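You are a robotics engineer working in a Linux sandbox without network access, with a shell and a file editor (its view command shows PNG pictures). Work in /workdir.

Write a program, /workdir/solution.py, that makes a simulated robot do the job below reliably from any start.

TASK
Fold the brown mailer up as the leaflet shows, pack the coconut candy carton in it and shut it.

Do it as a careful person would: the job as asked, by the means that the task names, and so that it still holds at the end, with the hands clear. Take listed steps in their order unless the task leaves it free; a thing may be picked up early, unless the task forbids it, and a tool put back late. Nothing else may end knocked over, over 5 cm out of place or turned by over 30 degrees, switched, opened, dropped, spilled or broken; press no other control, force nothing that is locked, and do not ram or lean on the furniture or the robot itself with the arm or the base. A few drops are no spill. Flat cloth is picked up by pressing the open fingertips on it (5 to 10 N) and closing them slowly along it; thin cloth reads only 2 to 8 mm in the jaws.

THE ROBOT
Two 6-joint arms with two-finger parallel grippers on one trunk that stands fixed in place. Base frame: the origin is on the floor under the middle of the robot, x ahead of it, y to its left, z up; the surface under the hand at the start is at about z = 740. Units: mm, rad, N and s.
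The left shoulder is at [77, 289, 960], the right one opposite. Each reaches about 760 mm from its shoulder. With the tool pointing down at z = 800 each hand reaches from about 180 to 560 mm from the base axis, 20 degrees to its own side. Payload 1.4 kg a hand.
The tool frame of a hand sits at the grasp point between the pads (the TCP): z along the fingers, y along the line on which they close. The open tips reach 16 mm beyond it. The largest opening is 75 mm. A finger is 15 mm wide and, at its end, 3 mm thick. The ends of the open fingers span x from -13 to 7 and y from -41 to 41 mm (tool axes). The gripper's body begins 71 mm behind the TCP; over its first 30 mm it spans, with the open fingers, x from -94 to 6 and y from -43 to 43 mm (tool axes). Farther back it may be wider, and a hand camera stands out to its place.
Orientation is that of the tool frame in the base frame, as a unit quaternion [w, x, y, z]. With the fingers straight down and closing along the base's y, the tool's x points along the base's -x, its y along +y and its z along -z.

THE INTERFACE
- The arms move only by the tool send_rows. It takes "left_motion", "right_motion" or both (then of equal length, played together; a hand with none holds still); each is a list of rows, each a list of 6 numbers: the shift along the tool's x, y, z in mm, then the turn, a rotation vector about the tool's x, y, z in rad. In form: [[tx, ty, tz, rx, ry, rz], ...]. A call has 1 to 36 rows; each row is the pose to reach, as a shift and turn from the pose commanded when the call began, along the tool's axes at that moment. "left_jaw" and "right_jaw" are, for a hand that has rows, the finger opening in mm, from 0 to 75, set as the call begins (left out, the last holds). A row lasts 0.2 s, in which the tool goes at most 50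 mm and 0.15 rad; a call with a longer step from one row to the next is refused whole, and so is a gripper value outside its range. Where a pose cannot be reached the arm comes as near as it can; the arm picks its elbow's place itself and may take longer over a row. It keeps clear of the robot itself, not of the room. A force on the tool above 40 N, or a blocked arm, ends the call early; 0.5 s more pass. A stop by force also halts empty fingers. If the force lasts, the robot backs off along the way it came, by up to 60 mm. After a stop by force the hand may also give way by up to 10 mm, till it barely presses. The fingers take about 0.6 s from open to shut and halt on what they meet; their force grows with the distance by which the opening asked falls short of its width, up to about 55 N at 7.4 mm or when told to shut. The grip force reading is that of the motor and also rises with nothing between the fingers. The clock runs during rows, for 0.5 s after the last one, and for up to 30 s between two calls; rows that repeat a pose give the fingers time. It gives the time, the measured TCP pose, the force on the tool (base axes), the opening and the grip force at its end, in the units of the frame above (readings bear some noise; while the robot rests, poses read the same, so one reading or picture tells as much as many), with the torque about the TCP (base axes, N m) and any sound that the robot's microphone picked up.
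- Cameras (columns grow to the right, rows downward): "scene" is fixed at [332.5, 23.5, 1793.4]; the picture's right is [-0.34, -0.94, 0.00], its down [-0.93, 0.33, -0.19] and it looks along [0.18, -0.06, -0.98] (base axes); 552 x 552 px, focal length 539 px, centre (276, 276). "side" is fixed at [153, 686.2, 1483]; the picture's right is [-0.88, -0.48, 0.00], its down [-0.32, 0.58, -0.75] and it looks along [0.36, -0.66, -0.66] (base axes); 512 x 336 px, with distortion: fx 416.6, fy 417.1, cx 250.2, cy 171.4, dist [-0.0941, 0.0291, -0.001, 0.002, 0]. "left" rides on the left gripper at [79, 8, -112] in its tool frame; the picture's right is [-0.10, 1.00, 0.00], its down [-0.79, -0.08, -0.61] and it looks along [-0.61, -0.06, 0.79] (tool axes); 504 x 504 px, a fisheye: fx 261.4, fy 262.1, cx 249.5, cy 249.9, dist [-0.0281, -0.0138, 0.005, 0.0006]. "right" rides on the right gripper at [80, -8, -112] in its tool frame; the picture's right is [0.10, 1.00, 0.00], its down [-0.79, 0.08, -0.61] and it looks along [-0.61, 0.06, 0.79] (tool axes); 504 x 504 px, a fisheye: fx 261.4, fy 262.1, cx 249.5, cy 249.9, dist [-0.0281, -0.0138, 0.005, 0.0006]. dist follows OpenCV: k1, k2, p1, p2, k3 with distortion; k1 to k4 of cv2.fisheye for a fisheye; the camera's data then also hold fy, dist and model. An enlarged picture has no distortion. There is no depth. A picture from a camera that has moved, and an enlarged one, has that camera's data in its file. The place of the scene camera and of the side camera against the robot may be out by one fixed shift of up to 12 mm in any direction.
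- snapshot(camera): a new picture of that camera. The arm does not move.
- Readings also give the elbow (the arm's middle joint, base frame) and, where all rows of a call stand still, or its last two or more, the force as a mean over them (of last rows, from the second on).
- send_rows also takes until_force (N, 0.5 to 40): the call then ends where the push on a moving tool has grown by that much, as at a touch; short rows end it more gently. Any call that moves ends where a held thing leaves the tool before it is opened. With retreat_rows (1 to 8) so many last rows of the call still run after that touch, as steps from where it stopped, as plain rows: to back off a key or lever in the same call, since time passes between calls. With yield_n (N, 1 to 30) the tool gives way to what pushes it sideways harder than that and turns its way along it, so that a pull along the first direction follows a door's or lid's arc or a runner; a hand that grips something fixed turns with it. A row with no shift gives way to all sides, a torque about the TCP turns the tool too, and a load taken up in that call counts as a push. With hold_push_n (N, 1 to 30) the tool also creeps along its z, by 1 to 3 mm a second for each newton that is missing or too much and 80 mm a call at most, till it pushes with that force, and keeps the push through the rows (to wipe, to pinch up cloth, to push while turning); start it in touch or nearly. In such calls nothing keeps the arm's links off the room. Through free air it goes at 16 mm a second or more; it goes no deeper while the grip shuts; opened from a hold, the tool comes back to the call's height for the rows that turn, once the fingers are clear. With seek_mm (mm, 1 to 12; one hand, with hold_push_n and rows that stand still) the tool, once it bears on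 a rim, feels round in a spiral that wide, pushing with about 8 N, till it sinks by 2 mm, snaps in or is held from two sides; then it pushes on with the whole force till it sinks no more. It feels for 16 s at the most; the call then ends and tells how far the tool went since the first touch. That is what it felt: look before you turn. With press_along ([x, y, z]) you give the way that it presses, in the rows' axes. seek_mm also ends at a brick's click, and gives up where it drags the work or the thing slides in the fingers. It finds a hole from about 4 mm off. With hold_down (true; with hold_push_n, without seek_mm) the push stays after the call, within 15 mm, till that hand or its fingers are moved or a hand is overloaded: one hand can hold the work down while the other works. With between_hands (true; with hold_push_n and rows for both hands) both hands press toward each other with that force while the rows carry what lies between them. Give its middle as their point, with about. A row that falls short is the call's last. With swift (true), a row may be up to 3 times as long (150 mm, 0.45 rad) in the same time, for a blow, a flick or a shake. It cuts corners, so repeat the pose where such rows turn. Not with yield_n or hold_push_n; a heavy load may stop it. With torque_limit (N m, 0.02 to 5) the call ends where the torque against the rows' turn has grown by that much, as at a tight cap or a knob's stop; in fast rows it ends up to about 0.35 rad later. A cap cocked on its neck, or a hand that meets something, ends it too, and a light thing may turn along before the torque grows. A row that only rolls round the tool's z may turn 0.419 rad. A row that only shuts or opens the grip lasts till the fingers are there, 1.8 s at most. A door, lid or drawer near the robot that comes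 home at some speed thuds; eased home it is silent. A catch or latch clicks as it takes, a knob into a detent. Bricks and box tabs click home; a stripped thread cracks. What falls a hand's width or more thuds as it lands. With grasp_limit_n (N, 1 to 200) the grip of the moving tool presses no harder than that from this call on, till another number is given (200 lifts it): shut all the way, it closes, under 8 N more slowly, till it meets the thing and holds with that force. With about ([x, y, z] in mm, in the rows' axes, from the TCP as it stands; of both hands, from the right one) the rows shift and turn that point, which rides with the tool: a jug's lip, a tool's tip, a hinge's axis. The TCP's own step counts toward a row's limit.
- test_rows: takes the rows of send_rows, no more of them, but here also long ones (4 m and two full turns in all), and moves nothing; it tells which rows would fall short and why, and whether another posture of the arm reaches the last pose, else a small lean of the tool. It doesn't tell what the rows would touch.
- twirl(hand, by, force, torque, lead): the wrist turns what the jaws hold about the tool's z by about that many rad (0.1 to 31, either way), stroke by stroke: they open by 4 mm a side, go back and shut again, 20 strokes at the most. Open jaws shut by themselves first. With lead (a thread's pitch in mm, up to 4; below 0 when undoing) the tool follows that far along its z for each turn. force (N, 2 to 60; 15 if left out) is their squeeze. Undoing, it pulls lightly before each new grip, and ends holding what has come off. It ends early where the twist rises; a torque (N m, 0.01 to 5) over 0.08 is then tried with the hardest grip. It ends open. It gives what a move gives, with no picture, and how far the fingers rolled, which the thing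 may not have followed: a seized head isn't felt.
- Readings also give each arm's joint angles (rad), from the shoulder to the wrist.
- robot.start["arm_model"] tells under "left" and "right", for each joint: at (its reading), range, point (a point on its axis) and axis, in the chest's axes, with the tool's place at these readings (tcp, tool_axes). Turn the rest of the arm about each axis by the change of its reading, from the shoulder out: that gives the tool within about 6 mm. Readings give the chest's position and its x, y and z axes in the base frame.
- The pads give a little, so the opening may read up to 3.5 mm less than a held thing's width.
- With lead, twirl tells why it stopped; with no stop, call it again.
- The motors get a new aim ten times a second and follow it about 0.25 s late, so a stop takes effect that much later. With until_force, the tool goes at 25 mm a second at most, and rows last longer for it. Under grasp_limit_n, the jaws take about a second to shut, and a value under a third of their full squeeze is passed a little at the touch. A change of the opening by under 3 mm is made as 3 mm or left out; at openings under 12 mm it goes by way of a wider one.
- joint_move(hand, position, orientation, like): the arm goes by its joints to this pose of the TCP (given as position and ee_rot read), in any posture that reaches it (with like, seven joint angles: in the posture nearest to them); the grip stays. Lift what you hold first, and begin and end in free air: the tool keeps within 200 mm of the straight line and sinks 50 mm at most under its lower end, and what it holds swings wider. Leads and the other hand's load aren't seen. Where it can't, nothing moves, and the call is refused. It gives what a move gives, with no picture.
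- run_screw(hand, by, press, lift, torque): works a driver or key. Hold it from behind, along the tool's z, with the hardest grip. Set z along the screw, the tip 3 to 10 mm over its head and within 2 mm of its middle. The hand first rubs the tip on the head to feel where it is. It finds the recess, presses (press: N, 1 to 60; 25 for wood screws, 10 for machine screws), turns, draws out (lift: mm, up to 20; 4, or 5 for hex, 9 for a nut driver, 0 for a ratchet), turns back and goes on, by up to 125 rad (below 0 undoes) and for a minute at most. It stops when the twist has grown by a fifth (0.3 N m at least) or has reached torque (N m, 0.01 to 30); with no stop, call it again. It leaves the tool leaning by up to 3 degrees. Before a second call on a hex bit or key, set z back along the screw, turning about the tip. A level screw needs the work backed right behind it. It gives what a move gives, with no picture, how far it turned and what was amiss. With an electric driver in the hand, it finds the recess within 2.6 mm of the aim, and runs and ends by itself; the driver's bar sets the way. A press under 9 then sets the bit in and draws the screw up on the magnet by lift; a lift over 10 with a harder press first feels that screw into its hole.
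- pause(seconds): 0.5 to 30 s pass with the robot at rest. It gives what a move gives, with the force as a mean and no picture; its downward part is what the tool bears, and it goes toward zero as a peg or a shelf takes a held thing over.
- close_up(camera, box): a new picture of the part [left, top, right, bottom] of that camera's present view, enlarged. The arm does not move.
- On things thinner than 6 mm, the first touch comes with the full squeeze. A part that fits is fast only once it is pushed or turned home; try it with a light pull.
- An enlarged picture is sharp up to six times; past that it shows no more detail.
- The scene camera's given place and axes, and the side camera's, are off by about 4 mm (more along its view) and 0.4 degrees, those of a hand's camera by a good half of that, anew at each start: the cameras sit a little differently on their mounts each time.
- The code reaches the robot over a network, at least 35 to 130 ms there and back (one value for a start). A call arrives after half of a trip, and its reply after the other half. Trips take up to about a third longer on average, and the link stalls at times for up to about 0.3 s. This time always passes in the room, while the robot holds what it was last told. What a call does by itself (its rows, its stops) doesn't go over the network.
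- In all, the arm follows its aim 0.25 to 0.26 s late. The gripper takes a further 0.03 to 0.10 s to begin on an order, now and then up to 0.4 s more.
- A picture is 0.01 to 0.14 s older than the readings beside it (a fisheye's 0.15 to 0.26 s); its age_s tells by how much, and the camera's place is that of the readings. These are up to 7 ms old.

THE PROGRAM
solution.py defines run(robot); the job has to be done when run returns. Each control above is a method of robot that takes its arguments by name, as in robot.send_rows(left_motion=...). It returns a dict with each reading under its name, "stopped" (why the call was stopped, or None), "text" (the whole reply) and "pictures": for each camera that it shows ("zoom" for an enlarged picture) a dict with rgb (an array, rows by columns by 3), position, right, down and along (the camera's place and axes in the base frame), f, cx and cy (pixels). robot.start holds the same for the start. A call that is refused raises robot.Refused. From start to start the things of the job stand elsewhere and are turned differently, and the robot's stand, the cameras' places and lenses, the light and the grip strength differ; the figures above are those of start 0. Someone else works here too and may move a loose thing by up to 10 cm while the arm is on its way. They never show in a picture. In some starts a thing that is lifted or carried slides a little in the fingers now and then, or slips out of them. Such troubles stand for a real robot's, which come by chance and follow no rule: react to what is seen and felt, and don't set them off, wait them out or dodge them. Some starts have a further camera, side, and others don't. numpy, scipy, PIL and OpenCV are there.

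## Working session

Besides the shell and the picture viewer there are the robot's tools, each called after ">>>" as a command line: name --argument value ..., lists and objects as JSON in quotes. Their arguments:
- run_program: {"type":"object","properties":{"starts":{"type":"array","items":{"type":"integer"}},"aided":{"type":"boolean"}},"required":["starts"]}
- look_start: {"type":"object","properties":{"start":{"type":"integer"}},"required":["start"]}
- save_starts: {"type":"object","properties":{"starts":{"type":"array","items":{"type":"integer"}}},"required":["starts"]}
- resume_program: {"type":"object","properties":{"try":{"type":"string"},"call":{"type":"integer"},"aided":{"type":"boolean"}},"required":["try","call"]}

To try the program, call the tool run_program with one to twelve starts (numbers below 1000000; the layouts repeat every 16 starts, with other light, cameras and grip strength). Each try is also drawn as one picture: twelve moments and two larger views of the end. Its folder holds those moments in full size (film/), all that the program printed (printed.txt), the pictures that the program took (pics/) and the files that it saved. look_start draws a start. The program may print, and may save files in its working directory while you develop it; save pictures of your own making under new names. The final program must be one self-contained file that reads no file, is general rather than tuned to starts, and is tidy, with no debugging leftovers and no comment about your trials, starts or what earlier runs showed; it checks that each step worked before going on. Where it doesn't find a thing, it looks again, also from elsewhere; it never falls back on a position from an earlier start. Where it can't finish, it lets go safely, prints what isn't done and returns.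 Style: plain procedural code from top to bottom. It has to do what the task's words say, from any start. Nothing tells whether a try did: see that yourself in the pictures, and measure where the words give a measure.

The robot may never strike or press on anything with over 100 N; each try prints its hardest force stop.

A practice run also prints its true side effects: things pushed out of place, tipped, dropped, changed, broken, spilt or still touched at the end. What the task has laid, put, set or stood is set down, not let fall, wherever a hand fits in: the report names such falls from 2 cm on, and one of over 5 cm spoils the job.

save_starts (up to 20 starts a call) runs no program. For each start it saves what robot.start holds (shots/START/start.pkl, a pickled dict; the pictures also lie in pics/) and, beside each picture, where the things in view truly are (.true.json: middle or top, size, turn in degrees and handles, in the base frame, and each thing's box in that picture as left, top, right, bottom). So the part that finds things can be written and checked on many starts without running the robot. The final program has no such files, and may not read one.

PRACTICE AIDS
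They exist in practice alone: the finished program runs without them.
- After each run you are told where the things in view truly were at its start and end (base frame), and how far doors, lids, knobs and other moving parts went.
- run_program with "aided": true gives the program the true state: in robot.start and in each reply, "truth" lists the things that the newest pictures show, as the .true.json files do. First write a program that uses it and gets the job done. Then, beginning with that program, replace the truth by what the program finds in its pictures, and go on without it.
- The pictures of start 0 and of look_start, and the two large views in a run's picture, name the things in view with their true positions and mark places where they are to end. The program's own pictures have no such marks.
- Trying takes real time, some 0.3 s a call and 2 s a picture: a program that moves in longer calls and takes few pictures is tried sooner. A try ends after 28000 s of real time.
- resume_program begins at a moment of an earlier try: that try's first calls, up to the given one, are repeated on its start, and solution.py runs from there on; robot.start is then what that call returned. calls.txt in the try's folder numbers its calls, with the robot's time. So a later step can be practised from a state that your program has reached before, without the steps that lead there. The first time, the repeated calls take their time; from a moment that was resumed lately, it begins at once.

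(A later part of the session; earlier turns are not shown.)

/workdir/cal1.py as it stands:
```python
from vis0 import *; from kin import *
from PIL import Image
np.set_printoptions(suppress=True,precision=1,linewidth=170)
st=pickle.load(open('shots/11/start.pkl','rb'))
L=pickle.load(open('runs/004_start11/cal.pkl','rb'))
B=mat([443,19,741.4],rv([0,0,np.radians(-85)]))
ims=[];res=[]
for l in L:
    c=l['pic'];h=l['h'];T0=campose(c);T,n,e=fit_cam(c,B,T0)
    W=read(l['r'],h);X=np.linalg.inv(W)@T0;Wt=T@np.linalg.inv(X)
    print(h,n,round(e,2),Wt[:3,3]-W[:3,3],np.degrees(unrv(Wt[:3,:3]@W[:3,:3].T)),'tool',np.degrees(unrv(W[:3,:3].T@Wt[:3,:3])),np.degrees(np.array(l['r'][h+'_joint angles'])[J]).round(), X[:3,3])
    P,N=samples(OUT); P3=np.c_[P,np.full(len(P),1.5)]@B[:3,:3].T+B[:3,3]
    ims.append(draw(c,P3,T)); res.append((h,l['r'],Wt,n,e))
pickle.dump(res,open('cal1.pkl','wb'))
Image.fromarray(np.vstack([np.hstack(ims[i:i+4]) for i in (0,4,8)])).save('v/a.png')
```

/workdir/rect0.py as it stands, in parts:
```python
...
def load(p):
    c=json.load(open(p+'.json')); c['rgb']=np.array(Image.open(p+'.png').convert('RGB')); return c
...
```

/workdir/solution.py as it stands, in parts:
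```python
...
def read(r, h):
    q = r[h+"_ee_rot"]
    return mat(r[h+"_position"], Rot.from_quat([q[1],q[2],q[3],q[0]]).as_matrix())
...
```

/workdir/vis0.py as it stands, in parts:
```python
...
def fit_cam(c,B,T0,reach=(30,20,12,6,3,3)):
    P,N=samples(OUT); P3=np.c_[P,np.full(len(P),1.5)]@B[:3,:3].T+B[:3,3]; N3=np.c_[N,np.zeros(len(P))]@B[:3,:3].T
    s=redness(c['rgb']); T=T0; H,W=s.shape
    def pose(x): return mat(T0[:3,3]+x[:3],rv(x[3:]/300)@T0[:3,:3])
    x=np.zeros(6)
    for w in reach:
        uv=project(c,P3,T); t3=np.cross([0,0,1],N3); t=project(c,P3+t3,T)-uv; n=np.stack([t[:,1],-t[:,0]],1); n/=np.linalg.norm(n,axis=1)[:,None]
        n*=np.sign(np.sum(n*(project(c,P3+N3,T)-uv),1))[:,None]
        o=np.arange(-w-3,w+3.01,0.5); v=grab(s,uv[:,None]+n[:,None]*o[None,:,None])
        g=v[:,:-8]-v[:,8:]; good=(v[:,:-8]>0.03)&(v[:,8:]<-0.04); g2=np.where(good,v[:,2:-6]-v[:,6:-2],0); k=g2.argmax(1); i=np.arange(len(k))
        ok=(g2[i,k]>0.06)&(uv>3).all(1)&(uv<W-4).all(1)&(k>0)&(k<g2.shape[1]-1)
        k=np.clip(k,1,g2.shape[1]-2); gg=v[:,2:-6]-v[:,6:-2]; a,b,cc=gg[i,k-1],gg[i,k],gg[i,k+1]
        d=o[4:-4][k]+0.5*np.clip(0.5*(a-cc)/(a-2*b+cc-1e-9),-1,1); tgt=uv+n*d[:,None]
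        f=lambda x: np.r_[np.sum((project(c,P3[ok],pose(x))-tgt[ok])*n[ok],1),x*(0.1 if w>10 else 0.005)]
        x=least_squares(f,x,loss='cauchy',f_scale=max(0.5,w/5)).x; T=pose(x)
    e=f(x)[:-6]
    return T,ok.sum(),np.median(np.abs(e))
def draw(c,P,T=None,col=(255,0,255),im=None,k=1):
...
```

View /workdir/v/a.png

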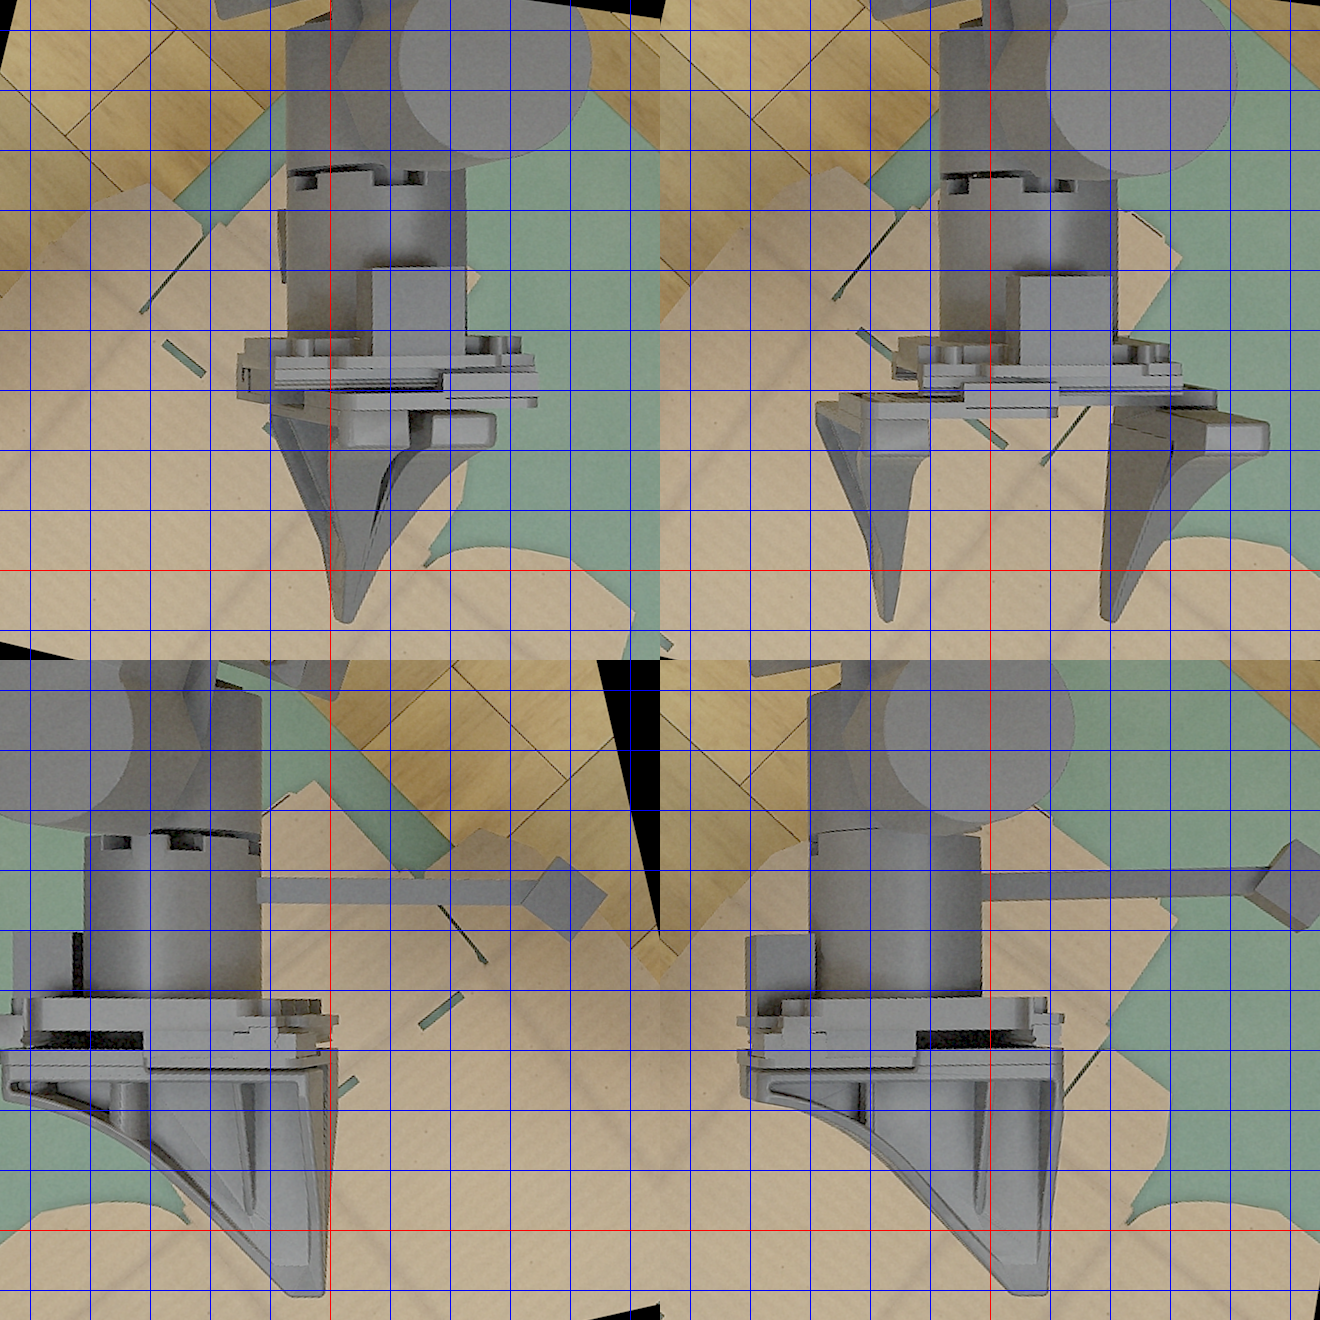

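```bash
cd /workdir; mkdir -p src old; mv rect0.py cal1.py cal2.py old/
cat > src/10_base.py <<'EOF'
import cv2
import numpy as np
from scipy import ndimage
from scipy.optimize import least_squares
from scipy.spatial.transform import Rotation

HANDS = ("left", "right")
SIDE = {"left": 1, "right": -1}
OTHER = {"left": "right", "right": "left"}
JOINTS = [0, 1, 3, 4, 5, 6]
TIP = 16.0
S = {}


class Failed(Exception):
    """A step that cannot be finished."""


# ---------------------------------------------------------------- geometry

def frame(p=(0, 0, 0), R=None):
    T = np.eye(4)
    T[:3, 3] = p
    if R is not None:
        T[:3, :3] = R
    return T


def turn(v):
    v = np.asarray(v, float)
    a = np.sqrt(v @ v)
    if a < 1e-12:
        return np.eye(3)
    x, y, z = v / a
    K = np.array([[0, -z, y], [z, 0, -x], [-y, x, 0]])
    return np.eye(3) + np.sin(a) * K + (1 - np.cos(a)) * K @ K


def unturn(R):
    v = 0.5 * np.array([R[2, 1] - R[1, 2], R[0, 2] - R[2, 0], R[1, 0] - R[0, 1]])
    s, c = np.sqrt(v @ v), 0.5 * (R[0, 0] + R[1, 1] + R[2, 2] - 1)
    if c < -0.9:
        return Rotation.from_matrix(R).as_rotvec()
    return v if s < 1e-9 else v * np.arctan2(s, c) / s


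def about(axis, degrees):
    return turn(np.radians(degrees) * np.eye(3)["xyz".index(axis)])


def carry(T, points):
    return np.asarray(points, float) @ T[:3, :3].T + T[:3, 3]


def inverse(T):
    return frame(-T[:3, :3].T @ T[:3, 3], T[:3, :3].T)


def blend(A, B, s):
    return frame(A[:3, 3] + (B[:3, 3] - A[:3, 3]) * s, A[:3, :3] @ turn(unturn(A[:3, :3].T @ B[:3, :3]) * s))


def apart(A, B):
    return np.linalg.norm(B[:3, 3] - A[:3, 3]), np.linalg.norm(unturn(A[:3, :3].T @ B[:3, :3]))


def flat_pose(x, y, yaw, z):
    return frame((x, y, z), about("z", yaw))


def yaw_of(T):
    return np.degrees(np.arctan2(T[1, 0], T[0, 0]))


def wrap(degrees):
    return (degrees + 180) % 360 - 180


# ---------------------------------------------------------------- arm model

def make_arm(start, hand):
    m = start["arm_model"][hand]
    chest = np.array(start["chest position"])
    axes = np.array(m["axis"])[JOINTS]
    return {"at": np.array(m["at"])[JOINTS], "range": np.array(m["range"])[JOINTS],
            "point": np.array(m["point"])[JOINTS] + chest, "axis": axes / np.linalg.norm(axes, axis=1)[:, None],
            "tool": frame(np.array(m["tcp"]) + chest, Rotation.from_matrix(np.array(m["tool_axes"]).T).as_matrix()),
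            "offset": np.zeros(6), "sag": np.zeros(3), "mount": np.eye(4),
            "stick": np.radians([0.15, 1.25, 1.05, 0.7, 0.7, 0.7])}


def chain(arm, q):
    """The tool's pose, and the joints' points and axes, at these joint angles."""
    R, p, points, axes = np.eye(3), np.zeros(3), [], []
    for point, axis, angle in zip(arm["point"], arm["axis"], q - arm["at"]):
        points.append(R @ point + p)
        axes.append(R @ axis)
        R = R @ turn(axis * angle)
        p = points[-1] - R @ point
    return frame(p, R) @ arm["tool"], np.array(points), np.array(axes)


def jacobian(point, points, axes):
    return np.vstack([np.cross(axes, point - points).T, axes.T])


def weight_torques(arm, q):
    """What the arm's own weight asks of each joint, in N m."""
    T, points, axes = chain(arm, q)
    masses = [(1, 1.4, (points[1] + points[2]) / 2), (2, 1.0, (points[2] + points[3]) / 2),
              (3, 0.45, (points[3] + points[4]) / 2), (4, 1.0, carry(T, (-44, 0, -120)))]
    out = np.zeros(6)
    for last, kg, at in masses:
        d = (at - points[1:last + 1]) * kg * 0.00981
        out[1:last + 1] += d[:, 0] * axes[1:last + 1, 1] - d[:, 1] * axes[1:last + 1, 0]
    return out


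def bend(arm, q):
    """How far the links stand from what the motors read."""
    return arm["offset"] + weight_torques(arm, q) * arm["sag"][[0, 0, 1, 2, 2, 2]]


def tip_pose(arm, q):
    """Where the fingertips truly are at these motor readings."""
    return chain(arm, q + bend(arm, q))[0] @ frame((0, 0, TIP))


def solve_arm(arm, T, q):
    """Motor angles that bring the fingertips to T; the place counts for more than the attitude."""
    q = np.array(q, float)
    low, high = arm["range"][:, 0] + 0.06, arm["range"][:, 1] - 0.06
    low[2] = 0.3
    for _ in range(40):
        F, points, axes = chain(arm, q + bend(arm, q))
        at = carry(F, (0, 0, TIP))
        miss = np.r_[T[:3, 3] - at, 25 * unturn(T[:3, :3] @ F[:3, :3].T)]
        J = jacobian(at, points, axes) * np.array([1, 1, 1, 25, 25, 25])[:, None]
        pull = J.T @ miss
        J[:, ((q <= low) & (pull < 0)) | ((q >= high) & (pull > 0))] = 0
        step = np.linalg.solve(J.T @ J + np.eye(6), J.T @ miss)
        new = np.clip(q + step * min(1, 0.3 / (np.abs(step).max() + 1e-9)), low, high)
        done = np.abs(new - q).max() < 2e-4
        q = new
        if done:
            break
    return q, np.linalg.norm(miss[:3]), np.degrees(np.linalg.norm(miss[3:]) / 25)
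EOF
cat > src/20_move.py <<'EOF'


# ---------------------------------------------------------------- moving

def angles(hand):
    return np.array(S["reply"][hand + "_joint angles"])[JOINTS]


def tip(hand):
    return tip_pose(S["arm"][hand], angles(hand))


def read_pose(reply, hand):
    w, x, y, z = reply[hand + "_ee_rot"]
    return frame(reply[hand + "_position"], Rotation.from_quat([x, y, z, w]).as_matrix())


def rest(seconds=0.5):
    S["reply"] = S["robot"].pause(seconds=seconds)


def jump(hand, q):
    """Go by the joints to these angles, in free air; afterwards the commanded pose is known exactly."""
    T = chain(S["arm"][hand], q)[0]
    x, y, z, w = Rotation.from_matrix(T[:3, :3]).as_quat()
    S["reply"] = S["robot"].joint_move(hand=hand, position=[float(v) for v in T[:3, 3]],
                                       orientation=[float(v) for v in (w, x, y, z)],
                                       like=[float(v) for v in np.insert(q, 2, 0)])
    S["sent"][hand], S["aim"][hand], S["lead"][hand] = T, np.array(q), np.zeros(6)


def send(commands, jaws=None, **options):
    """Play lists of commanded motor angles, one list for each hand that moves."""
    count = max(len(c) for c in commands.values())
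    poses = {h: [chain(S["arm"][h], c[min(i, len(c) - 1)])[0] for i in range(count)] for h, c in commands.items()}
    rows = {h: [] for h in poses}
    for i in range(count):
        before = {h: poses[h][i - 1] if i else S["sent"][h] for h in poses}
        parts = max(int(max(d / 45, a / 0.14)) + 1 for d, a in (apart(before[h], poses[h][i]) for h in poses))
        for h in poses:
            rows[h] += [blend(before[h], poses[h][i], (k + 1) / parts) for k in range(parts)]
    for first in range(0, len(next(iter(rows.values()))), 36):
        call = dict(options)
        for h in rows:
            steps = [inverse(S["sent"][h]) @ T for T in rows[h][first:first + 36]]
            call[h + "_motion"] = [[float(v) for v in np.r_[T[:3, 3], unturn(T[:3, :3])]] for T in steps]
            S["sent"][h] = rows[h][first:first + 36][-1]
            if jaws and h in jaws:
                call[h + "_jaw"] = float(jaws[h])
        S["reply"] = S["robot"].send_rows(**call)
        if S["reply"]["stopped"] or "out of reach" in S["reply"]["text"]:
            print("STOP", S["reply"]["stopped"], [l for l in S["reply"]["text"].split("\n") if "reach" in l])
            return False
    return True


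def course(hand, poses, mm, degrees):
    """Motor angles along straight lines through these fingertip poses."""
    arm, q = S["arm"][hand], S["aim"][hand]
    A, out = tip_pose(arm, q), []
    for B in poses:
        d, a = apart(A, B)
        n = max(1, int(np.ceil(max(d / mm, np.degrees(a) / degrees) - 0.01)))
        for k in range(n):
            q, miss, twist = solve_arm(arm, blend(A, B, (k + 1) / n), q)
            out.append(q)
        if miss > 1 or twist > 3:
            print("  short", hand, round(miss, 1), round(twist, 1), np.degrees(q).round())
        A = B
    return out


def with_lead(hand, path, push=None):
    """Commands that run ahead of the path by what the joints' friction takes, and by a wanted push (N)."""
    arm, before, lead, out = S["arm"][hand], S["aim"][hand], S["lead"][hand], []
    for q in path:
        lead = np.clip(lead + 6 * (q - before), -arm["stick"], arm["stick"])
        command = q + lead
        if push is not None:
            T, points, axes = chain(arm, q)
            command = command + jacobian(carry(T, (0, 0, TIP)), points, axes)[:3].T @ push / 1000 / STIFFNESS
        out.append(np.clip(command, arm["range"][:, 0] + 0.01, arm["range"][:, 1] - 0.01))
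        before = q
    S["aim"][hand], S["lead"][hand] = before, lead
    return out


STIFFNESS = np.array([80, 80, 80, 10, 10, 10.0])


def glide(hand, *poses, mm=25, degrees=6, jaw=None, push=None, **options):
    path = course(hand, poses, mm, degrees)
    return send({hand: with_lead(hand, path, push)}, None if jaw is None else {hand: jaw}, **options)
EOF
cat > src/30_see.py <<'EOF'


# ---------------------------------------------------------------- pictures

def camera_pose(picture):
    axes = np.array([picture["right"], picture["down"], picture["along"]]).T
    return frame(picture["position"], Rotation.from_matrix(axes).as_matrix())


def project(picture, T, points):
    """Pixels (column, row) of points, for a camera at pose T."""
    d = (points - T[:3, 3]) @ T[:3, :3]
    if picture.get("model") == "fisheye":
        r = np.hypot(d[..., 0], d[..., 1]) + 1e-9
        a, k = np.arctan2(r, d[..., 2]), picture["dist"]
        s = a * (1 + a ** 2 * (k[0] + a ** 2 * (k[1] + a ** 2 * (k[2] + a ** 2 * k[3])))) / r
        x, y = d[..., 0] * s, d[..., 1] * s
    else:
        z = np.maximum(d[..., 2], 1e-3)
        x, y = d[..., 0] / z, d[..., 1] / z
        if picture.get("model") == "radial":
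            k1, k2, p1, p2, k3 = picture["dist"]
            r2 = np.minimum(x * x + y * y, 2.0)
            s = 1 + r2 * (k1 + r2 * (k2 + r2 * k3))
            x, y = x * s + 2 * p1 * x * y + p2 * (r2 + 2 * x * x), y * s + p1 * (r2 + 2 * y * y) + 2 * p2 * x * y
    return np.stack([picture["cx"] + picture["f"] * x, picture["cy"] + picture.get("fy", picture["f"]) * y], -1) - 0.5


def sample(image, pixels):
    return ndimage.map_coordinates(image, [pixels[..., 1], pixels[..., 0]], order=1, mode="nearest")
EOF
cat > src/90_dev.py <<'EOF'


import pickle
np.set_printoptions(suppress=True, precision=1, linewidth=170)
def begin(robot):
    S.update(robot=robot, reply=robot.start, arm={h: make_arm(robot.start, h) for h in HANDS}, sent={}, aim={}, lead={})
    for h in HANDS:
        S["sent"][h] = read_pose(robot.start, h); S["aim"][h] = angles(h); S["lead"][h] = np.zeros(6)
def down(yaw=0, pitch=0, roll=0):
    return about("z", yaw) @ about("y", -pitch) @ about("x", roll) @ np.diag([-1., 1, -1])
def hinges():
    return {t['name'][13:]: t['now'] for t in S["reply"].get('truth', []) if 'now' in t}
def thing(name):
    return [t for t in S["reply"].get('truth', []) if t['name'] == name][0]
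EOF
cat > exp.py <<'EOF'
def run(robot):
    begin(robot)
    log=[]
    rng=np.random.default_rng(1)
    for h in HANDS:
        sg=SIDE[h]; o=OTHER[h]
        jump(o,solve_arm(S['arm'][o],frame([300,-sg*380,960],down(0)),angles(o))[0])
        jump(h,solve_arm(S['arm'][h],frame([350,sg*150,900],down(0)),angles(h))[0])
        n=0
        while n<20:
            p=[rng.uniform(300,520),sg*rng.uniform(-60,200),rng.uniform(800,900)]
            R=about('z',sg*rng.uniform(-90,0))@about('y',-rng.uniform(0,45))@about('z',sg*rng.uniform(-100,100))@down()
            q,m,t=solve_arm(S['arm'][h],frame(p,R),angles(h))
            if m>0.5 or t>1: continue
            n+=1
            path=[S['aim'][h]+(q-S['aim'][h])*(k+1)/12 for k in range(12)]
            if min(tip_pose(S['arm'][h],x)[2,3] for x in path)<785: n-=1; continue
            d=q-S['aim'][h]
            send({h:with_lead(h,path)}); a=angles(h); rest()
            print(h,np.degrees(d).round(),np.degrees(angles(h)-q).round(2),tip(h)[:3,3]-p)
            r=robot.snapshot(camera=h)
            log.append(dict(h=h,q=angles(h),qc=q+S['lead'][h],r={k:v for k,v in S['reply'].items() if k!='pictures'},pic=r['pictures'][h]))
        jump(h,solve_arm(S['arm'][h],frame([350,sg*150,900],down(0)),angles(h))[0])
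    pickle.dump(log,open('cal.pkl','wb'))
EOF
cat src/*.py exp.py > solution.py
```

```text
(no output)
```

>>> run_program --starts '[11]' --aided true

```text
start 11: the program ran to its end; ended at 206 s after 126 calls; force stops 0; side effects: none; picture: runs/006_start11/film.png
truly, at the start (base frame, mm): brown mailer middle [443.0, 19.0, 741.0], turned -85.0 degrees; coconut candy carton middle [644.0, -161.0, 756.0], turned 1.0 degrees; brown mailer inside top [447.0, 19.0, 743.0], turned -85.0 degrees; brown mailer right front ear middle [367.0, -105.0, 741.0], turned to -0.0 degrees (shut 90.0, open 0.0); brown mailer left front ear middle [346.0, 126.0, 741.0], turned to -0.0 degrees (shut 90.0, open 0.0); brown mailer right wall top middle [456.0, -136.0, 741.0], turned to 0.0 degrees (shut 90.0, open 0.0); brown mailer right inner wall middle [459.0, -167.0, 741.0], turned to 0.0 degrees (shut 90.0, open 0.0); brown mailer left outer wall middle [432.0, 141.0, 741.0], turned to -0.0 degrees (shut 90.0, open 0.0); brown mailer right outer wall middle [454.0, -103.0, 741.0], turned to -0.0 degrees (shut 90.0, open 0.0); brown mailer left wall top middle [429.0, 173.0, 741.0], turned to 0.0 degrees (shut 90.0, open 0.0); brown mailer left inner wall middle [426.0, 204.0, 741.0], turned to 0.0 degrees (shut 90.0, open 0.0); brown mailer front wall middle [355.0, 11.0, 741.0], turned to -0.0 degrees (shut 90.0, open 0.0); brown mailer left back ear middle [519.0, 142.0, 741.0], turned to 0.0 degrees (shut 90.0, open 0.0); brown mailer right back ear middle [539.0, -89.0, 741.0], turned to 0.0 degrees (shut 90.0, open 0.0); brown mailer back wall middle [530.0, 26.0, 741.0], turned to -0.0 degrees (shut 90.0, open 0.0); brown mailer left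 lid wing middle [608.0, 137.0, 741.0], turned to 0.0 degrees (shut 90.0, open 0.0)
truly, at the end (base frame, mm): brown mailer middle [443.0, 19.0, 741.0], turned -85.0 degrees; coconut candy carton middle [644.0, -161.0, 756.0], turned 1.0 degrees; brown mailer inside top [447.0, 19.0, 743.0], turned -85.0 degrees; brown mailer right front ear middle [367.0, -105.0, 741.0], turned to -0.0 degrees (shut 90.0, open 0.0); brown mailer right wall top middle [456.0, -136.0, 741.0], turned to 0.0 degrees (shut 90.0, open 0.0); brown mailer right inner wall middle [459.0, -167.0, 741.0], turned to 0.0 degrees (shut 90.0, open 0.0); brown mailer right outer wall middle [454.0, -103.0, 741.0], turned to -0.0 degrees (shut 90.0, open 0.0); brown mailer front wall middle [355.0, 11.0, 741.0], turned to -0.0 degrees (shut 90.0, open 0.0); brown mailer right back ear middle [539.0, -89.0, 741.0], turned to 0.0 degrees (shut 90.0, open 0.0); brown mailer back wall middle [530.0, 26.0, 741.0], turned to -0.0 degrees (shut 90.0, open 0.0); brown mailer left inner wall middle [426.0, 204.0, 741.0], turned to 0.0 degrees (shut 90.0, open 0.0); brown mailer left front ear middle [346.0, 126.0, 741.0], turned to -0.0 degrees (shut 90.0, open 0.0); brown mailer right lid wing middle [627.0, -69.0, 741.0], turned to 0.0 degrees (shut 90.0, open 0.0); brown mailer left wall top middle [429.0, 173.0, 741.0], turned to 0.0 degrees (shut 90.0, open 0.0); brown mailer left outer wall middle [432.0, 141.0, 741.0], turned to -0.0 degrees (shut 90.0, open 0.0); brown mailer lid middle [616.0, 34.0, 741.0], turned to -0.0 degrees (shut 90.0, open 0.0)
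truly, parts that move: brown mailer right front ear turns from 90 (shut) to 0 (open) degrees: -0 at the start, -0 to -0 on the way, -0 at the end; brown mailer left front ear turns from 90 (shut) to 0 (open) degrees: -0 at the start, -0 to -0 on the way, -0 at the end; brown mailer right wall top turns from 90 (shut) to 0 (open) degrees: 0 at the start, 0 to 0 on the way, 0 at the end; brown mailer right inner wall turns from 90 (shut) to 0 (open) degrees: 0 at the start, 0 to 0 on the way, 0 at the end; brown mailer left outer wall turns from 90 (shut) to 0 (open) degrees: -0 at the start, -0 to -0 on the way, -0 at the end; brown mailer right outer wall turns from 90 (shut) to 0 (open) degrees: -0 at the start, -0 to -0 on the way, -0 at the end; brown mailer left wall top turns from 90 (shut) to 0 (open) degrees: 0 at the start, 0 to 0 on the way, 0 at the end; brown mailer left inner wall turns from 90 (shut) to 0 (open) degrees: 0 at the start, 0 to 0 on the way, 0 at the end
] [ 0.   0.2 -0.4  0.3  0.1  0. ] [ 0.6 -0.2  0.7]
left [-14.  34. -45.   5. -31.  -8.] [ 0.  -0.4  0.5 -0.3  0.3 -0.1] [-0.2  0.6  0.5]
left [  -8.  -36.   57.  -30.   -0. -127.] [ 0.2  0.1  0.7 -0.   0.2 -0. ] [-4.5 -0.5 -5. ]
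left [ 30.  40. -77.  43.  19.  39.] [ 0.1 -1.8  3.1 -1.8  0.2  0. ] [-0.9  0.6  2.1]
left [-0. -6. 20. -8.  1.  6.] [0.3 0.9 0.6 0.2 0.2 0.1] [ -5.9   1.7 -10. ]
left [  1. -51.  81. -51.  17.  65.] [-0.2 -0.5  0.5  0.6 -0.2 -0.1] [-3.3  4.  -1. ]
left [-17.  23. -41.  26. -22. -94.] [ 0.1 -0.1  0.3 -0.3 -0.2 -0.1] [-1.  -0.8 -1.2]
left [ 15.  12.  -9. -12.   7.  73.] [-0.   0.2 -0.7  0.8  0.1  0.1] [0.4 0.4 1.1]
left [-18. -20.  19.  13.  -5. -41.] [ 0.   0.3  0.3 -0.1  0.1  0. ] [-1.3  0.8 -2.9]
right [ 23.   9.   3. -26.  -3. -23.] [-0.2 -0.2  0.5  0.1 -0.1  0. ] [-1.2 -3.  -1.1]
right [-35.  -4.   1. -10.  -1.  74.] [-0.1  0.7  0.2  0.5 -0.2 -0.4] [-3.7 -1.7 -7.3]
right [  19.  -10.   25.  -11.    8. -136.] [-0.3  0.   0.2  0.3 -0.1  0.1] [-1.7 -2.6 -1.7]
right [ -6.  53. -95.  60.  -3. 119.] [ 0.2  0.1 -0.6  0.1 -0.1 -0. ] [0.6 2.2 2.1]
right [-10. -38.  67. -35. -14. -15.] [0.4 0.2 0.3 0.1 0.4 0.2] [-3.3  0.8 -3. ]
right [  -0.  -37.   40.  -12.   -6. -105.] [ 0.2 -0.3  0.2  0.1  0.1  0.3] [-1.5  0.4  0.3]
right [ 22.  22.   9. -52.  13.  13.] [ 0.1 -0.1  0.7  0.5  0.3  0.2] [-4.9 -4.2 -4.2]
right [  -5.   50. -106.   99.    6.   34.] [ 0.1 -1.1  1.7 -0.8  0.2 -0.1] [-0.9 -0.6  1.6]
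right [ -3. -28.  42. -50.  -4.  36.] [ 0.2  0.6  0.3  0.2  0.  -0.2] [-4.   0.1 -8.2]
right [ -3. -15.  37.  -1.  -3. -48.] [ 0.5  0.2  0.4 -0.1  0.2  0.2] [-4.2  0.7 -3. ]
right [ 18. -10.   7. -16.   0.  39.] [-0.1 -0.  -0.1  0.8 -0.2 -0.2] [-1.3 -1.9 -0.4]
right [ -27.   11.  -15.   14.  -19. -103.] [ 0.1 -0.1  0.   0.1  0.2 -0.1] [-0.5 -0.1  0.4]
right [  3. -29.  31.   0.  25. 113.] [-0.2 -0.6  0.2  0.1 -0.1 -0. ] [-0.8 -0.9  1.4]
right [ 26.  29. -38.  25.   1.  76.] [-0.3  0.4 -0.1 -0.2 -0.1 -0.4] [ 2.  -0.8 -1.9]
right [   2.   -1.   15.  -18.    4. -149.] [-0.2  0.3  0.1  0.2 -0.1  0.3] [-1.  -2.6 -2.1]
right [ -2.  -3.   7. -12.  -3. 147.] [ 0.1 -0.1  0.1  0.7 -0.2 -0.3] [-3.2 -1.5 -0.7]
right [ -18.    1.   -0.  -22.    8. -181.] [ 0.1  0.1  0.2 -0.1 -0.1  0.3] [-1.5  1.  -2.3]
right [ 23.   8. -15.  37.  -6.  52.] [-0.2  0.3  0.  -0.2  0.  -0. ] [ 0.9 -0.6 -1.8]
right [  8.  -4.  -3.  -7.   9. -36.] [-0.1  0.1 -0.2  0.2 -0.1  0.2] [ 0.3 -0.1 -0.3]
right [-23.   4.   1.  19. -12. -35.] [ 0.2  0.1  0.5 -0.  -0.3  0.4] [-4.3 -0.4 -2.8]
```

```bash
cd /workdir; cat > dev.py <<'EOF'
import glob,json,pickle
from PIL import Image
for _f in sorted(glob.glob('/workdir/src/*.py')): exec(compile(open(_f).read(),_f,'exec'))
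def start(i): return pickle.load(open(f'/workdir/shots/{i}/start.pkl','rb'))
def loadpic(p):
    c=json.load(open(p+'.json')); c['rgb']=np.array(Image.open(p+'.png').convert('RGB'))
    for k in ('position','right','down','along'): c[k]=np.array(c[k])
    return c
def sheet(ims,n,path='/workdir/v/a.png',size=None):
    if size: ims=[cv2.resize(i,(size,size*i.shape[0]//i.shape[1]),interpolation=cv2.INTER_AREA) for i in ims]
    h=max(i.shape[0] for i in ims);w=max(i.shape[1] for i in ims)
    W=np.zeros((h*((len(ims)+n-1)//n),w*n,3),np.uint8)
    for k,i in enumerate(ims): W[k//n*h:k//n*h+i.shape[0],k%n*w:k%n*w+i.shape[1]]=i
    Image.fromarray(W).save(path)
EOF
cat > cal3.py <<'EOF'
from dev import *
import vis0
st=start(11);L=pickle.load(open('runs/006_start11/cal.pkl','rb'))
B=flat_pose(443,19,-85,741.4)
for h in HANDS:
    A=make_arm(st,h);D=[]
    for l in L:
        if l['h']!=h: continue
        c=l['pic'];T0=camera_pose(c);T,n,e=vis0.fit_cam(c,B,T0)
        X=inverse(chain(A,l['q'])[0])@T0
        if n>90 and e<0.3: D.append((l['q'],T,X))
        else: print('skip',n,e)
    X0=inverse(read_pose(st,h))@camera_pose(st['pictures'][h])
    print(np.round(X0[:3,3],2),np.std([d[2][:3,3] for d in D],0))
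    def res(x,use):
        A['offset']=np.radians(x[:6]);A['sag']=np.radians(x[6:9]);M=frame(x[9:12],turn(np.radians(x[12:15])))
        Bd=flat_pose(443,19,0,0)@flat_pose(x[15],x[16],x[17],0)@flat_pose(-443,-19,0,0)
        out=[]
        for q,T,X in D:
            P=chain(A,q+bend(A,q))[0]; Q=Bd@T@inverse(X0@M)
            out.append(np.r_[Q[:3,3]-P[:3,3],3*np.degrees(unturn(Q[:3,:3]@P[:3,:3].T))])
        return np.r_[np.ravel(out),x[:6]/5,x[6:9]*use,x[9:12]/3,x[12:15]/0.5,x[15:17]/.5,x[17]/.3]
    for use in (1000,1):
        x=least_squares(res,np.zeros(18),args=(use,)).x;r=res(x,use)[:6*len(D)].reshape(-1,6)
        np.set_printoptions(precision=2);print(h,x,np.sqrt((r**2).mean(0)))
    print(r.round(1))
    for l in L:
        if l['h']==h: print(weight_torques(A,l['q'])[1:4].round(1),np.degrees(l['q']-l['qc']).round(2))
    break
EOF
python3 cal3.py
```

```text
[  79.7    7.2 -112. ] [0.4 0.4 0.2]
left [-0.04  0.91 -0.96  1.66  0.81 -3.11 -0.    0.    0.   -0.72 -1.37  8.3   0.07  0.02  0.11 -1.89  1.28  0.26] [1.2  2.47 1.56 0.76 0.53 0.45]
left [-0.04  1.02 -3.89  1.51  0.78 -3.2  -0.03  0.56  0.98 -0.55 -2.55  9.63  0.05 -0.01  0.09 -1.66  1.17  0.13] [1.15 2.18 1.29 0.61 0.66 0.42]
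[[-1.8 -3.4  1.6 -0.8  0.2 -0.4]
 [ 2.   1.   1.1  0.5 -0.1  0.7]
 [-0.3  0.7 -0.4  0.3  1.1  0.4]
 [ 2.5  1.7 -0.5  1.2 -0.2  0.7]
 [-0.6 -3.5  1.3 -0.4 -0.4  0.6]
 [-0.3  1.  -1.6  0.5 -0.3  0.2]
 [ 1.2  1.6 -0.4  0.3  0.7 -0.3]
 [ 1.   0.4  0.9 -0.8 -1.1  0.1]
 [-0.2 -3.7  1.4 -0.5  0.2 -0.5]
 [ 1.1  1.7 -2.4 -0.5 -1.2  0.1]
 [ 2.   3.1 -2.   0.2 -1.1  0.7]
 [ 0.6 -1.9 -0.4  0.7  0.  -0.5]
 [-0.5 -2.4  1.5  0.5 -0.   0.3]
 [-1.3 -2.5  1.   0.2 -0.  -0.1]
 [-0.3  0.4 -1.   0.  -0.6 -0. ]
 [ 0.1  0.4 -1.7  1.5  1.2 -0.3]
 [ 1.3  1.7 -0.2 -0.3 -0.3 -0.2]
 [-0.5 -1.5  2.   0.4 -0.8  0.1]
 [ 0.8  3.  -0.4 -0.2 -0.3 -0.5]
 [-0.2 -2.6  0.6  0.3 -0.5 -0.2]]
[8.1 4.6 0.4] [ 0.43 -1.26 -0.61  0.86 -0.61  0.51]
[10.6  5.2  0.5] [-0.27 -1.47  1.12 -0.71  1.1   0.66]
[8.  4.5 0.2] [-0.18  1.56 -0.52  0.66 -0.58 -0.33]
[7.5 4.9 0.5] [-0.33  1.69 -0.74  1.03  0.94 -0.59]
[11.8  5.   0.2] [ 0.19 -1.89  1.95 -1.2  -0.77  0.6 ]
[8.5 5.  0.6] [-0.12  1.24 -0.39  0.72 -0.7  -0.81]
[6.5 4.5 0.4] [ 0.3   1.5  -0.77 -0.62  0.88  0.7 ]
[9.5 5.3 0.6] [-0.32 -1.46  1.67 -1.17 -0.43 -0.5 ]
[5.8 4.7 0.3] [ 0.37  0.92 -0.54 -0.55 -0.49 -0.74]
[8.  5.2 0.7] [-0.03 -1.07  1.07  0.97 -0.67  0.78]
[8.8 5.2 0.8] [-0.25 -1.29  1.1   0.85  0.99  0.87]
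[7.9 4.9 0.2] [ 0.16  1.42  0.65 -0.38  0.78 -0.68]
[11.8  5.2  0.4] [ 0.17 -1.65  1.57 -1.    0.96  0.61]
[7.6 4.8 0.5] [ 0.39  1.39 -0.36  0.66  0.87  0.67]
[12.1  5.2  0.4] [-0.07 -3.09  4.2  -2.52 -0.49 -0.69]
[11.7  5.   0.2] [ 0.49  2.14 -0.5   0.93 -0.54 -0.63]
[5.1 4.7 0.7] [-0.39  0.77 -0.51  1.26 -0.86 -0.8 ]
[8.8 5.2 0.5] [ 0.21 -1.3   1.39 -0.96  0.5   0.57]
[10.4  5.3  0.7] [-0.19 -1.07  0.36  1.51 -0.63 -0.63]
[7.6 5.  0.5] [ 0.16  1.51 -0.79 -0.81  0.8   0.74]
```

```bash
cd /workdir; cat > cal3.py <<'EOF'
from dev import *
import vis0,os
st=start(11);L=pickle.load(open('runs/006_start11/cal.pkl','rb'))
B=flat_pose(443,19,-85,741.4)
if not os.path.exists('v/D.pkl'):
  DD={}
  for h in HANDS:
    A=make_arm(st,h);D=[];prev=None
    for l in L:
        if l['h']!=h: continue
        c=l['pic'];T0=camera_pose(c);T,n,e=vis0.fit_cam(c,B,T0)
        if n>90 and e<0.3: D.append((l['q'],T,np.sign(l['q']-prev) if prev is not None else np.zeros(6)))
        prev=l['q']
    DD[h]=D
  pickle.dump(DD,open('v/D.pkl','wb'))
DD=pickle.load(open('v/D.pkl','rb'))
np.set_printoptions(precision=2)
for h in HANDS:
    A=make_arm(st,h);D=DD[h]
    X0=inverse(read_pose(st,h))@camera_pose(st['pictures'][h])
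    groups=dict(off=6,sag=3,mount=6,tool=6,base=6,dirn=6,lash=6,gain=6,len=3,sin=6,cos=6)
    def res(x,on):
        p={};i=0
        for g,n in groups.items():
            p[g]=x[i:i+n] if g in on else np.zeros(n); i+=n*(g in on)
        out=[]
        for q,T,sg in D:
            w=weight_torques(A,q)
            dq=np.radians(p['off']+w*p['sag'][[0,0,1,2,2,2]]*.3+p['dirn']*sg+p['lash']*np.tanh(w/0.05)+p['gain']*(q-A['at'])+p['sin']*np.sin(q)+p['cos']*np.cos(q))
            P,pts,ax=chain(A,q+dq)
            for k in range(3): d=pts[k+2]-pts[k+1]; P[:3,3]+=p['len'][k]*d/np.linalg.norm(d)*2
            P=frame([60,300*SIDE[h],920])@frame(p['base'][:3]*3,turn(np.radians(p['base'][3:])/2))@frame([-60,-300*SIDE[h],-920])@P@frame(p['tool'][:3]*3,turn(np.radians(p['tool'][3:])))
            Q=T@inverse(X0@frame(p['mount'][:3],turn(np.radians(p['mount'][3:])*.1)))
            out.append(np.r_[Q[:3,3]-P[:3,3],3*np.degrees(unturn(Q[:3,:3]@P[:3,:3].T))])
        return np.r_[np.ravel(out),x/4]
    for on in (['off','tool'],['off','tool','base'],['off','tool','sag'],['off','tool','dirn'],['off','tool','lash'],['off','tool','gain'],['off','tool','len'],['off','tool','base','sag']):
        on=[g for g in groups if g in on]
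        x=least_squares(res,np.zeros(sum(groups[g] for g in on)),args=(on,)).x;r=res(x,on)[:6*len(D)].reshape(-1,6)
        print(h,on,np.sqrt((r**2).mean(0)),'\n     ',x)
EOF
python3 cal3.py
```

```text
left ['off', 'tool'] [1.25 2.92 1.7  0.78 0.47 0.43] 
      [-0.06  1.18 -1.56  1.89  0.75 -1.73 -1.32  0.08  2.8  -0.06  0.11  1.71]
left ['off', 'tool', 'base'] [1.23 1.59 0.7  0.81 0.59 0.54] 
      [ 0.21  1.34 -0.39  1.84  0.25 -1.45 -1.29 -0.    1.62  0.02  0.02  1.45  2.54 -0.38 -1.62  0.16 -2.81 -0.11]
left ['off', 'sag', 'tool'] [1.19 2.51 1.29 0.67 0.78 0.42] 
      [-0.06  1.25 -4.07  1.73  0.73 -1.71 -0.13  1.56  4.67 -1.26  0.1   3.63 -0.04  0.06  1.69]
left ['off', 'tool', 'dirn'] [1.35 1.7  1.54 0.59 0.54 0.59] 
      [ 0.01  1.28 -1.6   1.85  0.81 -1.68 -1.3   0.08  2.56 -0.03  0.07  1.66 -0.26 -0.14 -0.2  -0.29 -0.15 -0.17]
left ['off', 'tool', 'lash'] [1.24 2.89 1.72 0.83 0.48 0.45] 
      [-0.06  0.61 -0.77  0.79  0.77 -1.72 -1.3   0.07  2.72 -0.05  0.13  1.7   0.    0.61 -0.77  1.05 -0.07  0.  ]
left ['off', 'tool', 'gain'] [0.91 1.16 1.4  0.67 0.72 1.02] 
      [ 0.13  2.12 -1.36  0.54  0.79 -1.67 -1.39  0.13  1.5   0.01 -0.01  1.64 -1.6  -1.31 -0.84 -1.11 -0.67 -0.02]
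left ['off', 'tool', 'len'] [1.22 2.43 1.4  0.74 0.45 0.43] 
      [-0.06  2.02 -1.91  1.4   0.8  -1.73 -1.27  0.1   3.57 -0.03  0.11  1.7  -0.41  3.05 -6.01]
left ['off', 'sag', 'tool', 'base'] [1.1  1.18 0.67 0.74 0.74 0.51] 
      [ 0.15 -0.7  -0.87  2.27  0.3  -1.51  0.33  0.42  2.56 -1.27  0.    1.95 -0.04  0.02  1.51  3.01 -0.92 -2.99  0.13 -2.27 -0.07]
right ['off', 'tool'] [2.39 1.79 1.22 0.72 0.71 0.6 ] 
      [ 0.3   0.15  0.01 -0.27  0.35  0.17 -1.18 -0.04  0.87 -0.07  0.19  0.18]
right ['off', 'tool', 'base'] [2.07 1.25 0.97 0.81 0.79 0.49] 
      [ 0.1   0.85  0.03  0.16 -0.12  0.16 -1.21 -0.09 -0.47 -0.08  0.12  0.18  0.8   0.85 -2.06  0.35 -2.37  0.05]
right ['off', 'sag', 'tool'] [2.15 1.77 1.07 0.63 0.85 0.61] 
      [ 0.27 -0.45 -1.15 -0.3   0.34  0.16  0.08  0.84  2.39 -1.22  0.04  1.6  -0.09  0.18  0.15]
right ['off', 'tool', 'dirn'] [1.66 1.32 0.95 0.49 0.67 0.59] 
      [ 0.19  0.06  0.08 -0.25  0.25  0.14 -1.24 -0.    0.98 -0.04  0.19  0.15 -0.28 -0.09 -0.2  -0.26 -0.19 -0.08]
right ['off', 'tool', 'lash'] [2.37 1.75 1.23 0.7  0.72 0.61] 
      [ 0.3   0.08 -0.   -3.42  0.36  0.17 -1.19 -0.03  0.86 -0.07  0.17  0.17  0.    0.08 -0.    3.18 -0.09  0.  ]
right ['off', 'tool', 'gain'] [0.99 0.89 1.1  0.75 0.78 0.78] 
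      [ 0.41  0.76  0.64 -1.62  0.29  0.17 -1.36  0.08  0.18 -0.05  0.18  0.15 -1.34 -1.52 -1.41 -0.96 -0.81  0.03]
right ['off', 'tool', 'len'] [1.97 1.84 1.19 0.81 0.58 0.6 ] 
      [ 0.3   0.71 -0.73 -0.27  0.37  0.17 -1.28 -0.02  1.05 -0.1   0.28  0.18 -1.3   0.36 -2.3 ]
right ['off', 'sag', 'tool', 'base'] [1.82 0.89 0.6  0.66 0.9  0.49] 
      [ 0.14 -1.84 -0.38  0.84 -0.17  0.22  0.45  0.52  1.19 -1.29  0.03 -0.2  -0.17  0.14  0.21  1.63  1.09 -3.66 -0.22 -1.93  0.07]
```

```bash
cd /workdir; python3 - <<'EOF'
s=open('cal3.py').read()
s=s.replace("sin=6,cos=6)","sin=6,cos=6,scale=2,bl=4)")
s=s.replace("            Q=T@inverse","            T=T.copy();T[:3,3]=B[:3,3]+(T[:3,3]-B[:3,3])*(1+p['scale'][[0,0,1]]*.02)\n            T=B@flat_pose(*(p['bl']*[.2,.2,.1,.2]))@inverse(B)@T\n            Q=T@inverse")
a=s.index("    for on in (");b=s.index("\n",a)
s=s[:a]+"    for on in (['off','tool','scale','bl'],['off','tool','scale','dirn','bl'],['off','tool','scale','dirn','sag','bl'],['off','tool','scale','dirn','sag','base'],['off','tool','scale','dirn','sag','gain','bl']):"+s[b:]
open('cal3.py','w').write(s)
EOF
python3 cal3.py
```

```text
left ['off', 'tool', 'scale', 'bl'] [0.85 1.   1.44 0.78 0.45 0.45] 
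      [ -0.05   0.82  -0.18   0.85   0.87  -1.6   -0.4    0.2    1.07  -0.05   0.12   1.55   1.28   0.15  -8.41 -10.65   2.92   0.79]
left ['off', 'tool', 'dirn', 'scale', 'bl'] [0.83 0.76 1.34 0.62 0.34 0.38] 
      [-0.01  0.99 -0.57  1.11  0.87 -1.6  -0.53  0.18  1.2  -0.04  0.09  1.55 -0.13 -0.09 -0.06 -0.15 -0.11 -0.1   1.06  0.19 -6.48 -8.27  2.41  1.1 ]
left ['off', 'sag', 'tool', 'dirn', 'scale', 'bl'] [0.77 0.77 1.22 0.51 0.4  0.35] 
      [-0.01  1.5  -2.26  0.76  0.86 -1.62 -0.13  1.1   1.89 -0.56  0.18  1.71 -0.02  0.07  1.57 -0.14 -0.08 -0.01 -0.1  -0.1  -0.09  0.97 -0.26 -4.58 -5.92  1.91 -0.7 ]
left ['off', 'sag', 'tool', 'base', 'dirn', 'scale'] [0.56 0.66 0.36 0.34 0.27 0.27] 
      [ 0.18  1.05 -0.52  1.09  0.23 -1.48  0.05  0.1   1.5  -0.69  0.13  1.35  0.02  0.05  1.45  1.74  0.11 -0.15  0.73 -1.83 -0.09 -0.14 -0.08 -0.01 -0.03 -0.14 -0.1   0.84
  0.45]
left ['off', 'sag', 'tool', 'dirn', 'gain', 'scale', 'bl'] [0.58 0.75 1.2  0.51 0.38 0.31] 
      [-0.04 -0.95 -3.03  2.29  0.87 -1.59  0.8   0.9   2.79 -0.29  0.16  1.56 -0.02  0.07  1.55 -0.12 -0.13 -0.06 -0.12 -0.1  -0.09  0.13 -0.5   1.23  0.85  0.12  0.04  1.33
  0.78 -2.34 -3.53  2.34 -0.47]
right ['off', 'tool', 'scale', 'bl'] [0.83 0.9  1.06 0.71 0.63 0.6 ] 
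      [ 0.12 -0.02  0.15 -0.3   0.3   0.11 -0.37  0.02 -0.86 -0.07  0.22  0.11  1.25  1.21 -1.71  2.26 -0.5   0.37]
right ['off', 'tool', 'dirn', 'scale', 'bl'] [0.57 0.74 0.84 0.47 0.47 0.48] 
      [ 0.06 -0.02  0.05 -0.21  0.21  0.03 -0.57  0.02 -0.37 -0.07  0.22  0.02 -0.17 -0.06 -0.13 -0.18 -0.14 -0.06  0.97  0.93 -1.78  3.    1.06  1.6 ]
right ['off', 'sag', 'tool', 'dirn', 'scale', 'bl'] [0.57 0.74 0.85 0.47 0.46 0.47] 
      [ 0.06 -0.21  0.18 -0.1   0.22  0.03  0.04 -0.11 -0.07 -0.57  0.03 -0.39 -0.08  0.22  0.03 -0.17 -0.07 -0.12 -0.19 -0.14 -0.06  0.97  1.07 -1.4   2.42  1.    2.  ]
right ['off', 'sag', 'tool', 'base', 'dirn', 'scale'] [0.47 0.66 0.44 0.4  0.37 0.27] 
      [-0.04 -0.13 -0.66  0.14 -0.26  0.13  0.07  0.27 -0.08 -0.64  0.09 -0.75 -0.11  0.23  0.11 -0.27 -0.17 -0.92 -0.82 -0.85 -0.02 -0.18 -0.04 -0.03 -0.13 -0.13 -0.06  0.97
  0.99]
right ['off', 'sag', 'tool', 'dirn', 'gain', 'scale', 'bl'] [0.5  0.72 0.86 0.5  0.46 0.45] 
      [ 0.05  0.02  0.42 -0.43  0.21  0.06 -0.04 -0.11 -0.58 -0.62  0.04 -0.34 -0.07  0.22  0.05 -0.18 -0.07 -0.11 -0.17 -0.13 -0.12  0.05 -0.14 -0.32 -0.31 -0.22  0.08  0.92
  0.92 -0.65  1.39  1.13  1.94]
```

```bash
cd /workdir; python3 - <<'EOF'
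s=open('vis0.py').read()
s=s.replace("    return T,ok.sum(),np.median(np.abs(e))","    fit_cam.last=(P3[ok][abs(e)<1],N3[ok][abs(e)<1],tgt[ok][abs(e)<1],n[ok][abs(e)<1])\n    return T,ok.sum(),np.median(np.abs(e))")
open('vis0.py','w').write(s)
EOF
cat > cal4.py <<'EOF'
from dev import *
import vis0
np.set_printoptions(precision=3)
st=start(11);L=pickle.load(open('runs/006_start11/cal.pkl','rb'))
B=flat_pose(443,19,-85,741.4)
for h in HANDS:
    D=[]
    for l in L:
        if l['h']!=h: continue
        c=l['pic'];T,n,e=vis0.fit_cam(c,B,camera_pose(c));D.append((c,T,vis0.fit_cam.last))
    def res(x,on):
        out=[]
        for i,(c,T,(P,N,t,n)) in enumerate(D):
            g=x[:8]*on
            c=dict(c,f=c['f']*(1+g[0]/100),fy=c['fy']*(1+g[0]/100),cx=c['cx']+g[1],cy=c['cy']+g[2],dist=c['dist']+np.array([g[3]/100,0,0,0]))
            y=x[8+6*i:14+6*i]; Pl=carry(inverse(B),P);Pl[:,0]*=1+g[6]/100
            out.append(np.sum((project(c,frame(T[:3,3]+y[:3],turn(y[3:]/200)@T[:3,:3]),carry(B,Pl)+N*g[4])-t)*n,1)+g[5])
        return np.r_[np.concatenate(out),x[:8]*1e-3]
    for on in ([0]*8,[0,0,0,0,1,1,1,0],[1]*8):
        r=least_squares(res,np.zeros(8+6*len(D)),args=(np.array(on),),method='lm',max_nfev=1000);print(h,r.x[:8],np.sqrt((r.fun**2).mean()),np.median(abs(r.fun)))
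EOF
time python3 cal4.py
```

```text
left [0. 0. 0. 0. 0. 0. 0. 0.] 0.29355058017816243 0.17073144848606644
left [0.    0.    0.    0.    0.416 0.336 0.086 0.   ] 0.2045779072212285 0.1251647965117375
left [-0.204  1.877  1.211  0.06   0.242  0.495  0.085  0.   ] 0.19613956295647555 0.11735970894125636
right [0. 0. 0. 0. 0. 0. 0. 0.] 0.29852710529174564 0.18215390479327023
right [0.    0.    0.    0.    0.506 0.324 0.006 0.   ] 0.19340618712616564 0.12072810705204237
right [-0.321  1.227  1.496  0.07   0.2    0.578 -0.024  0.   ] 0.18326408495167662 0.10884334843024973
real	0m8.062s
user	0m8.298s
sys	0m0.163s
```

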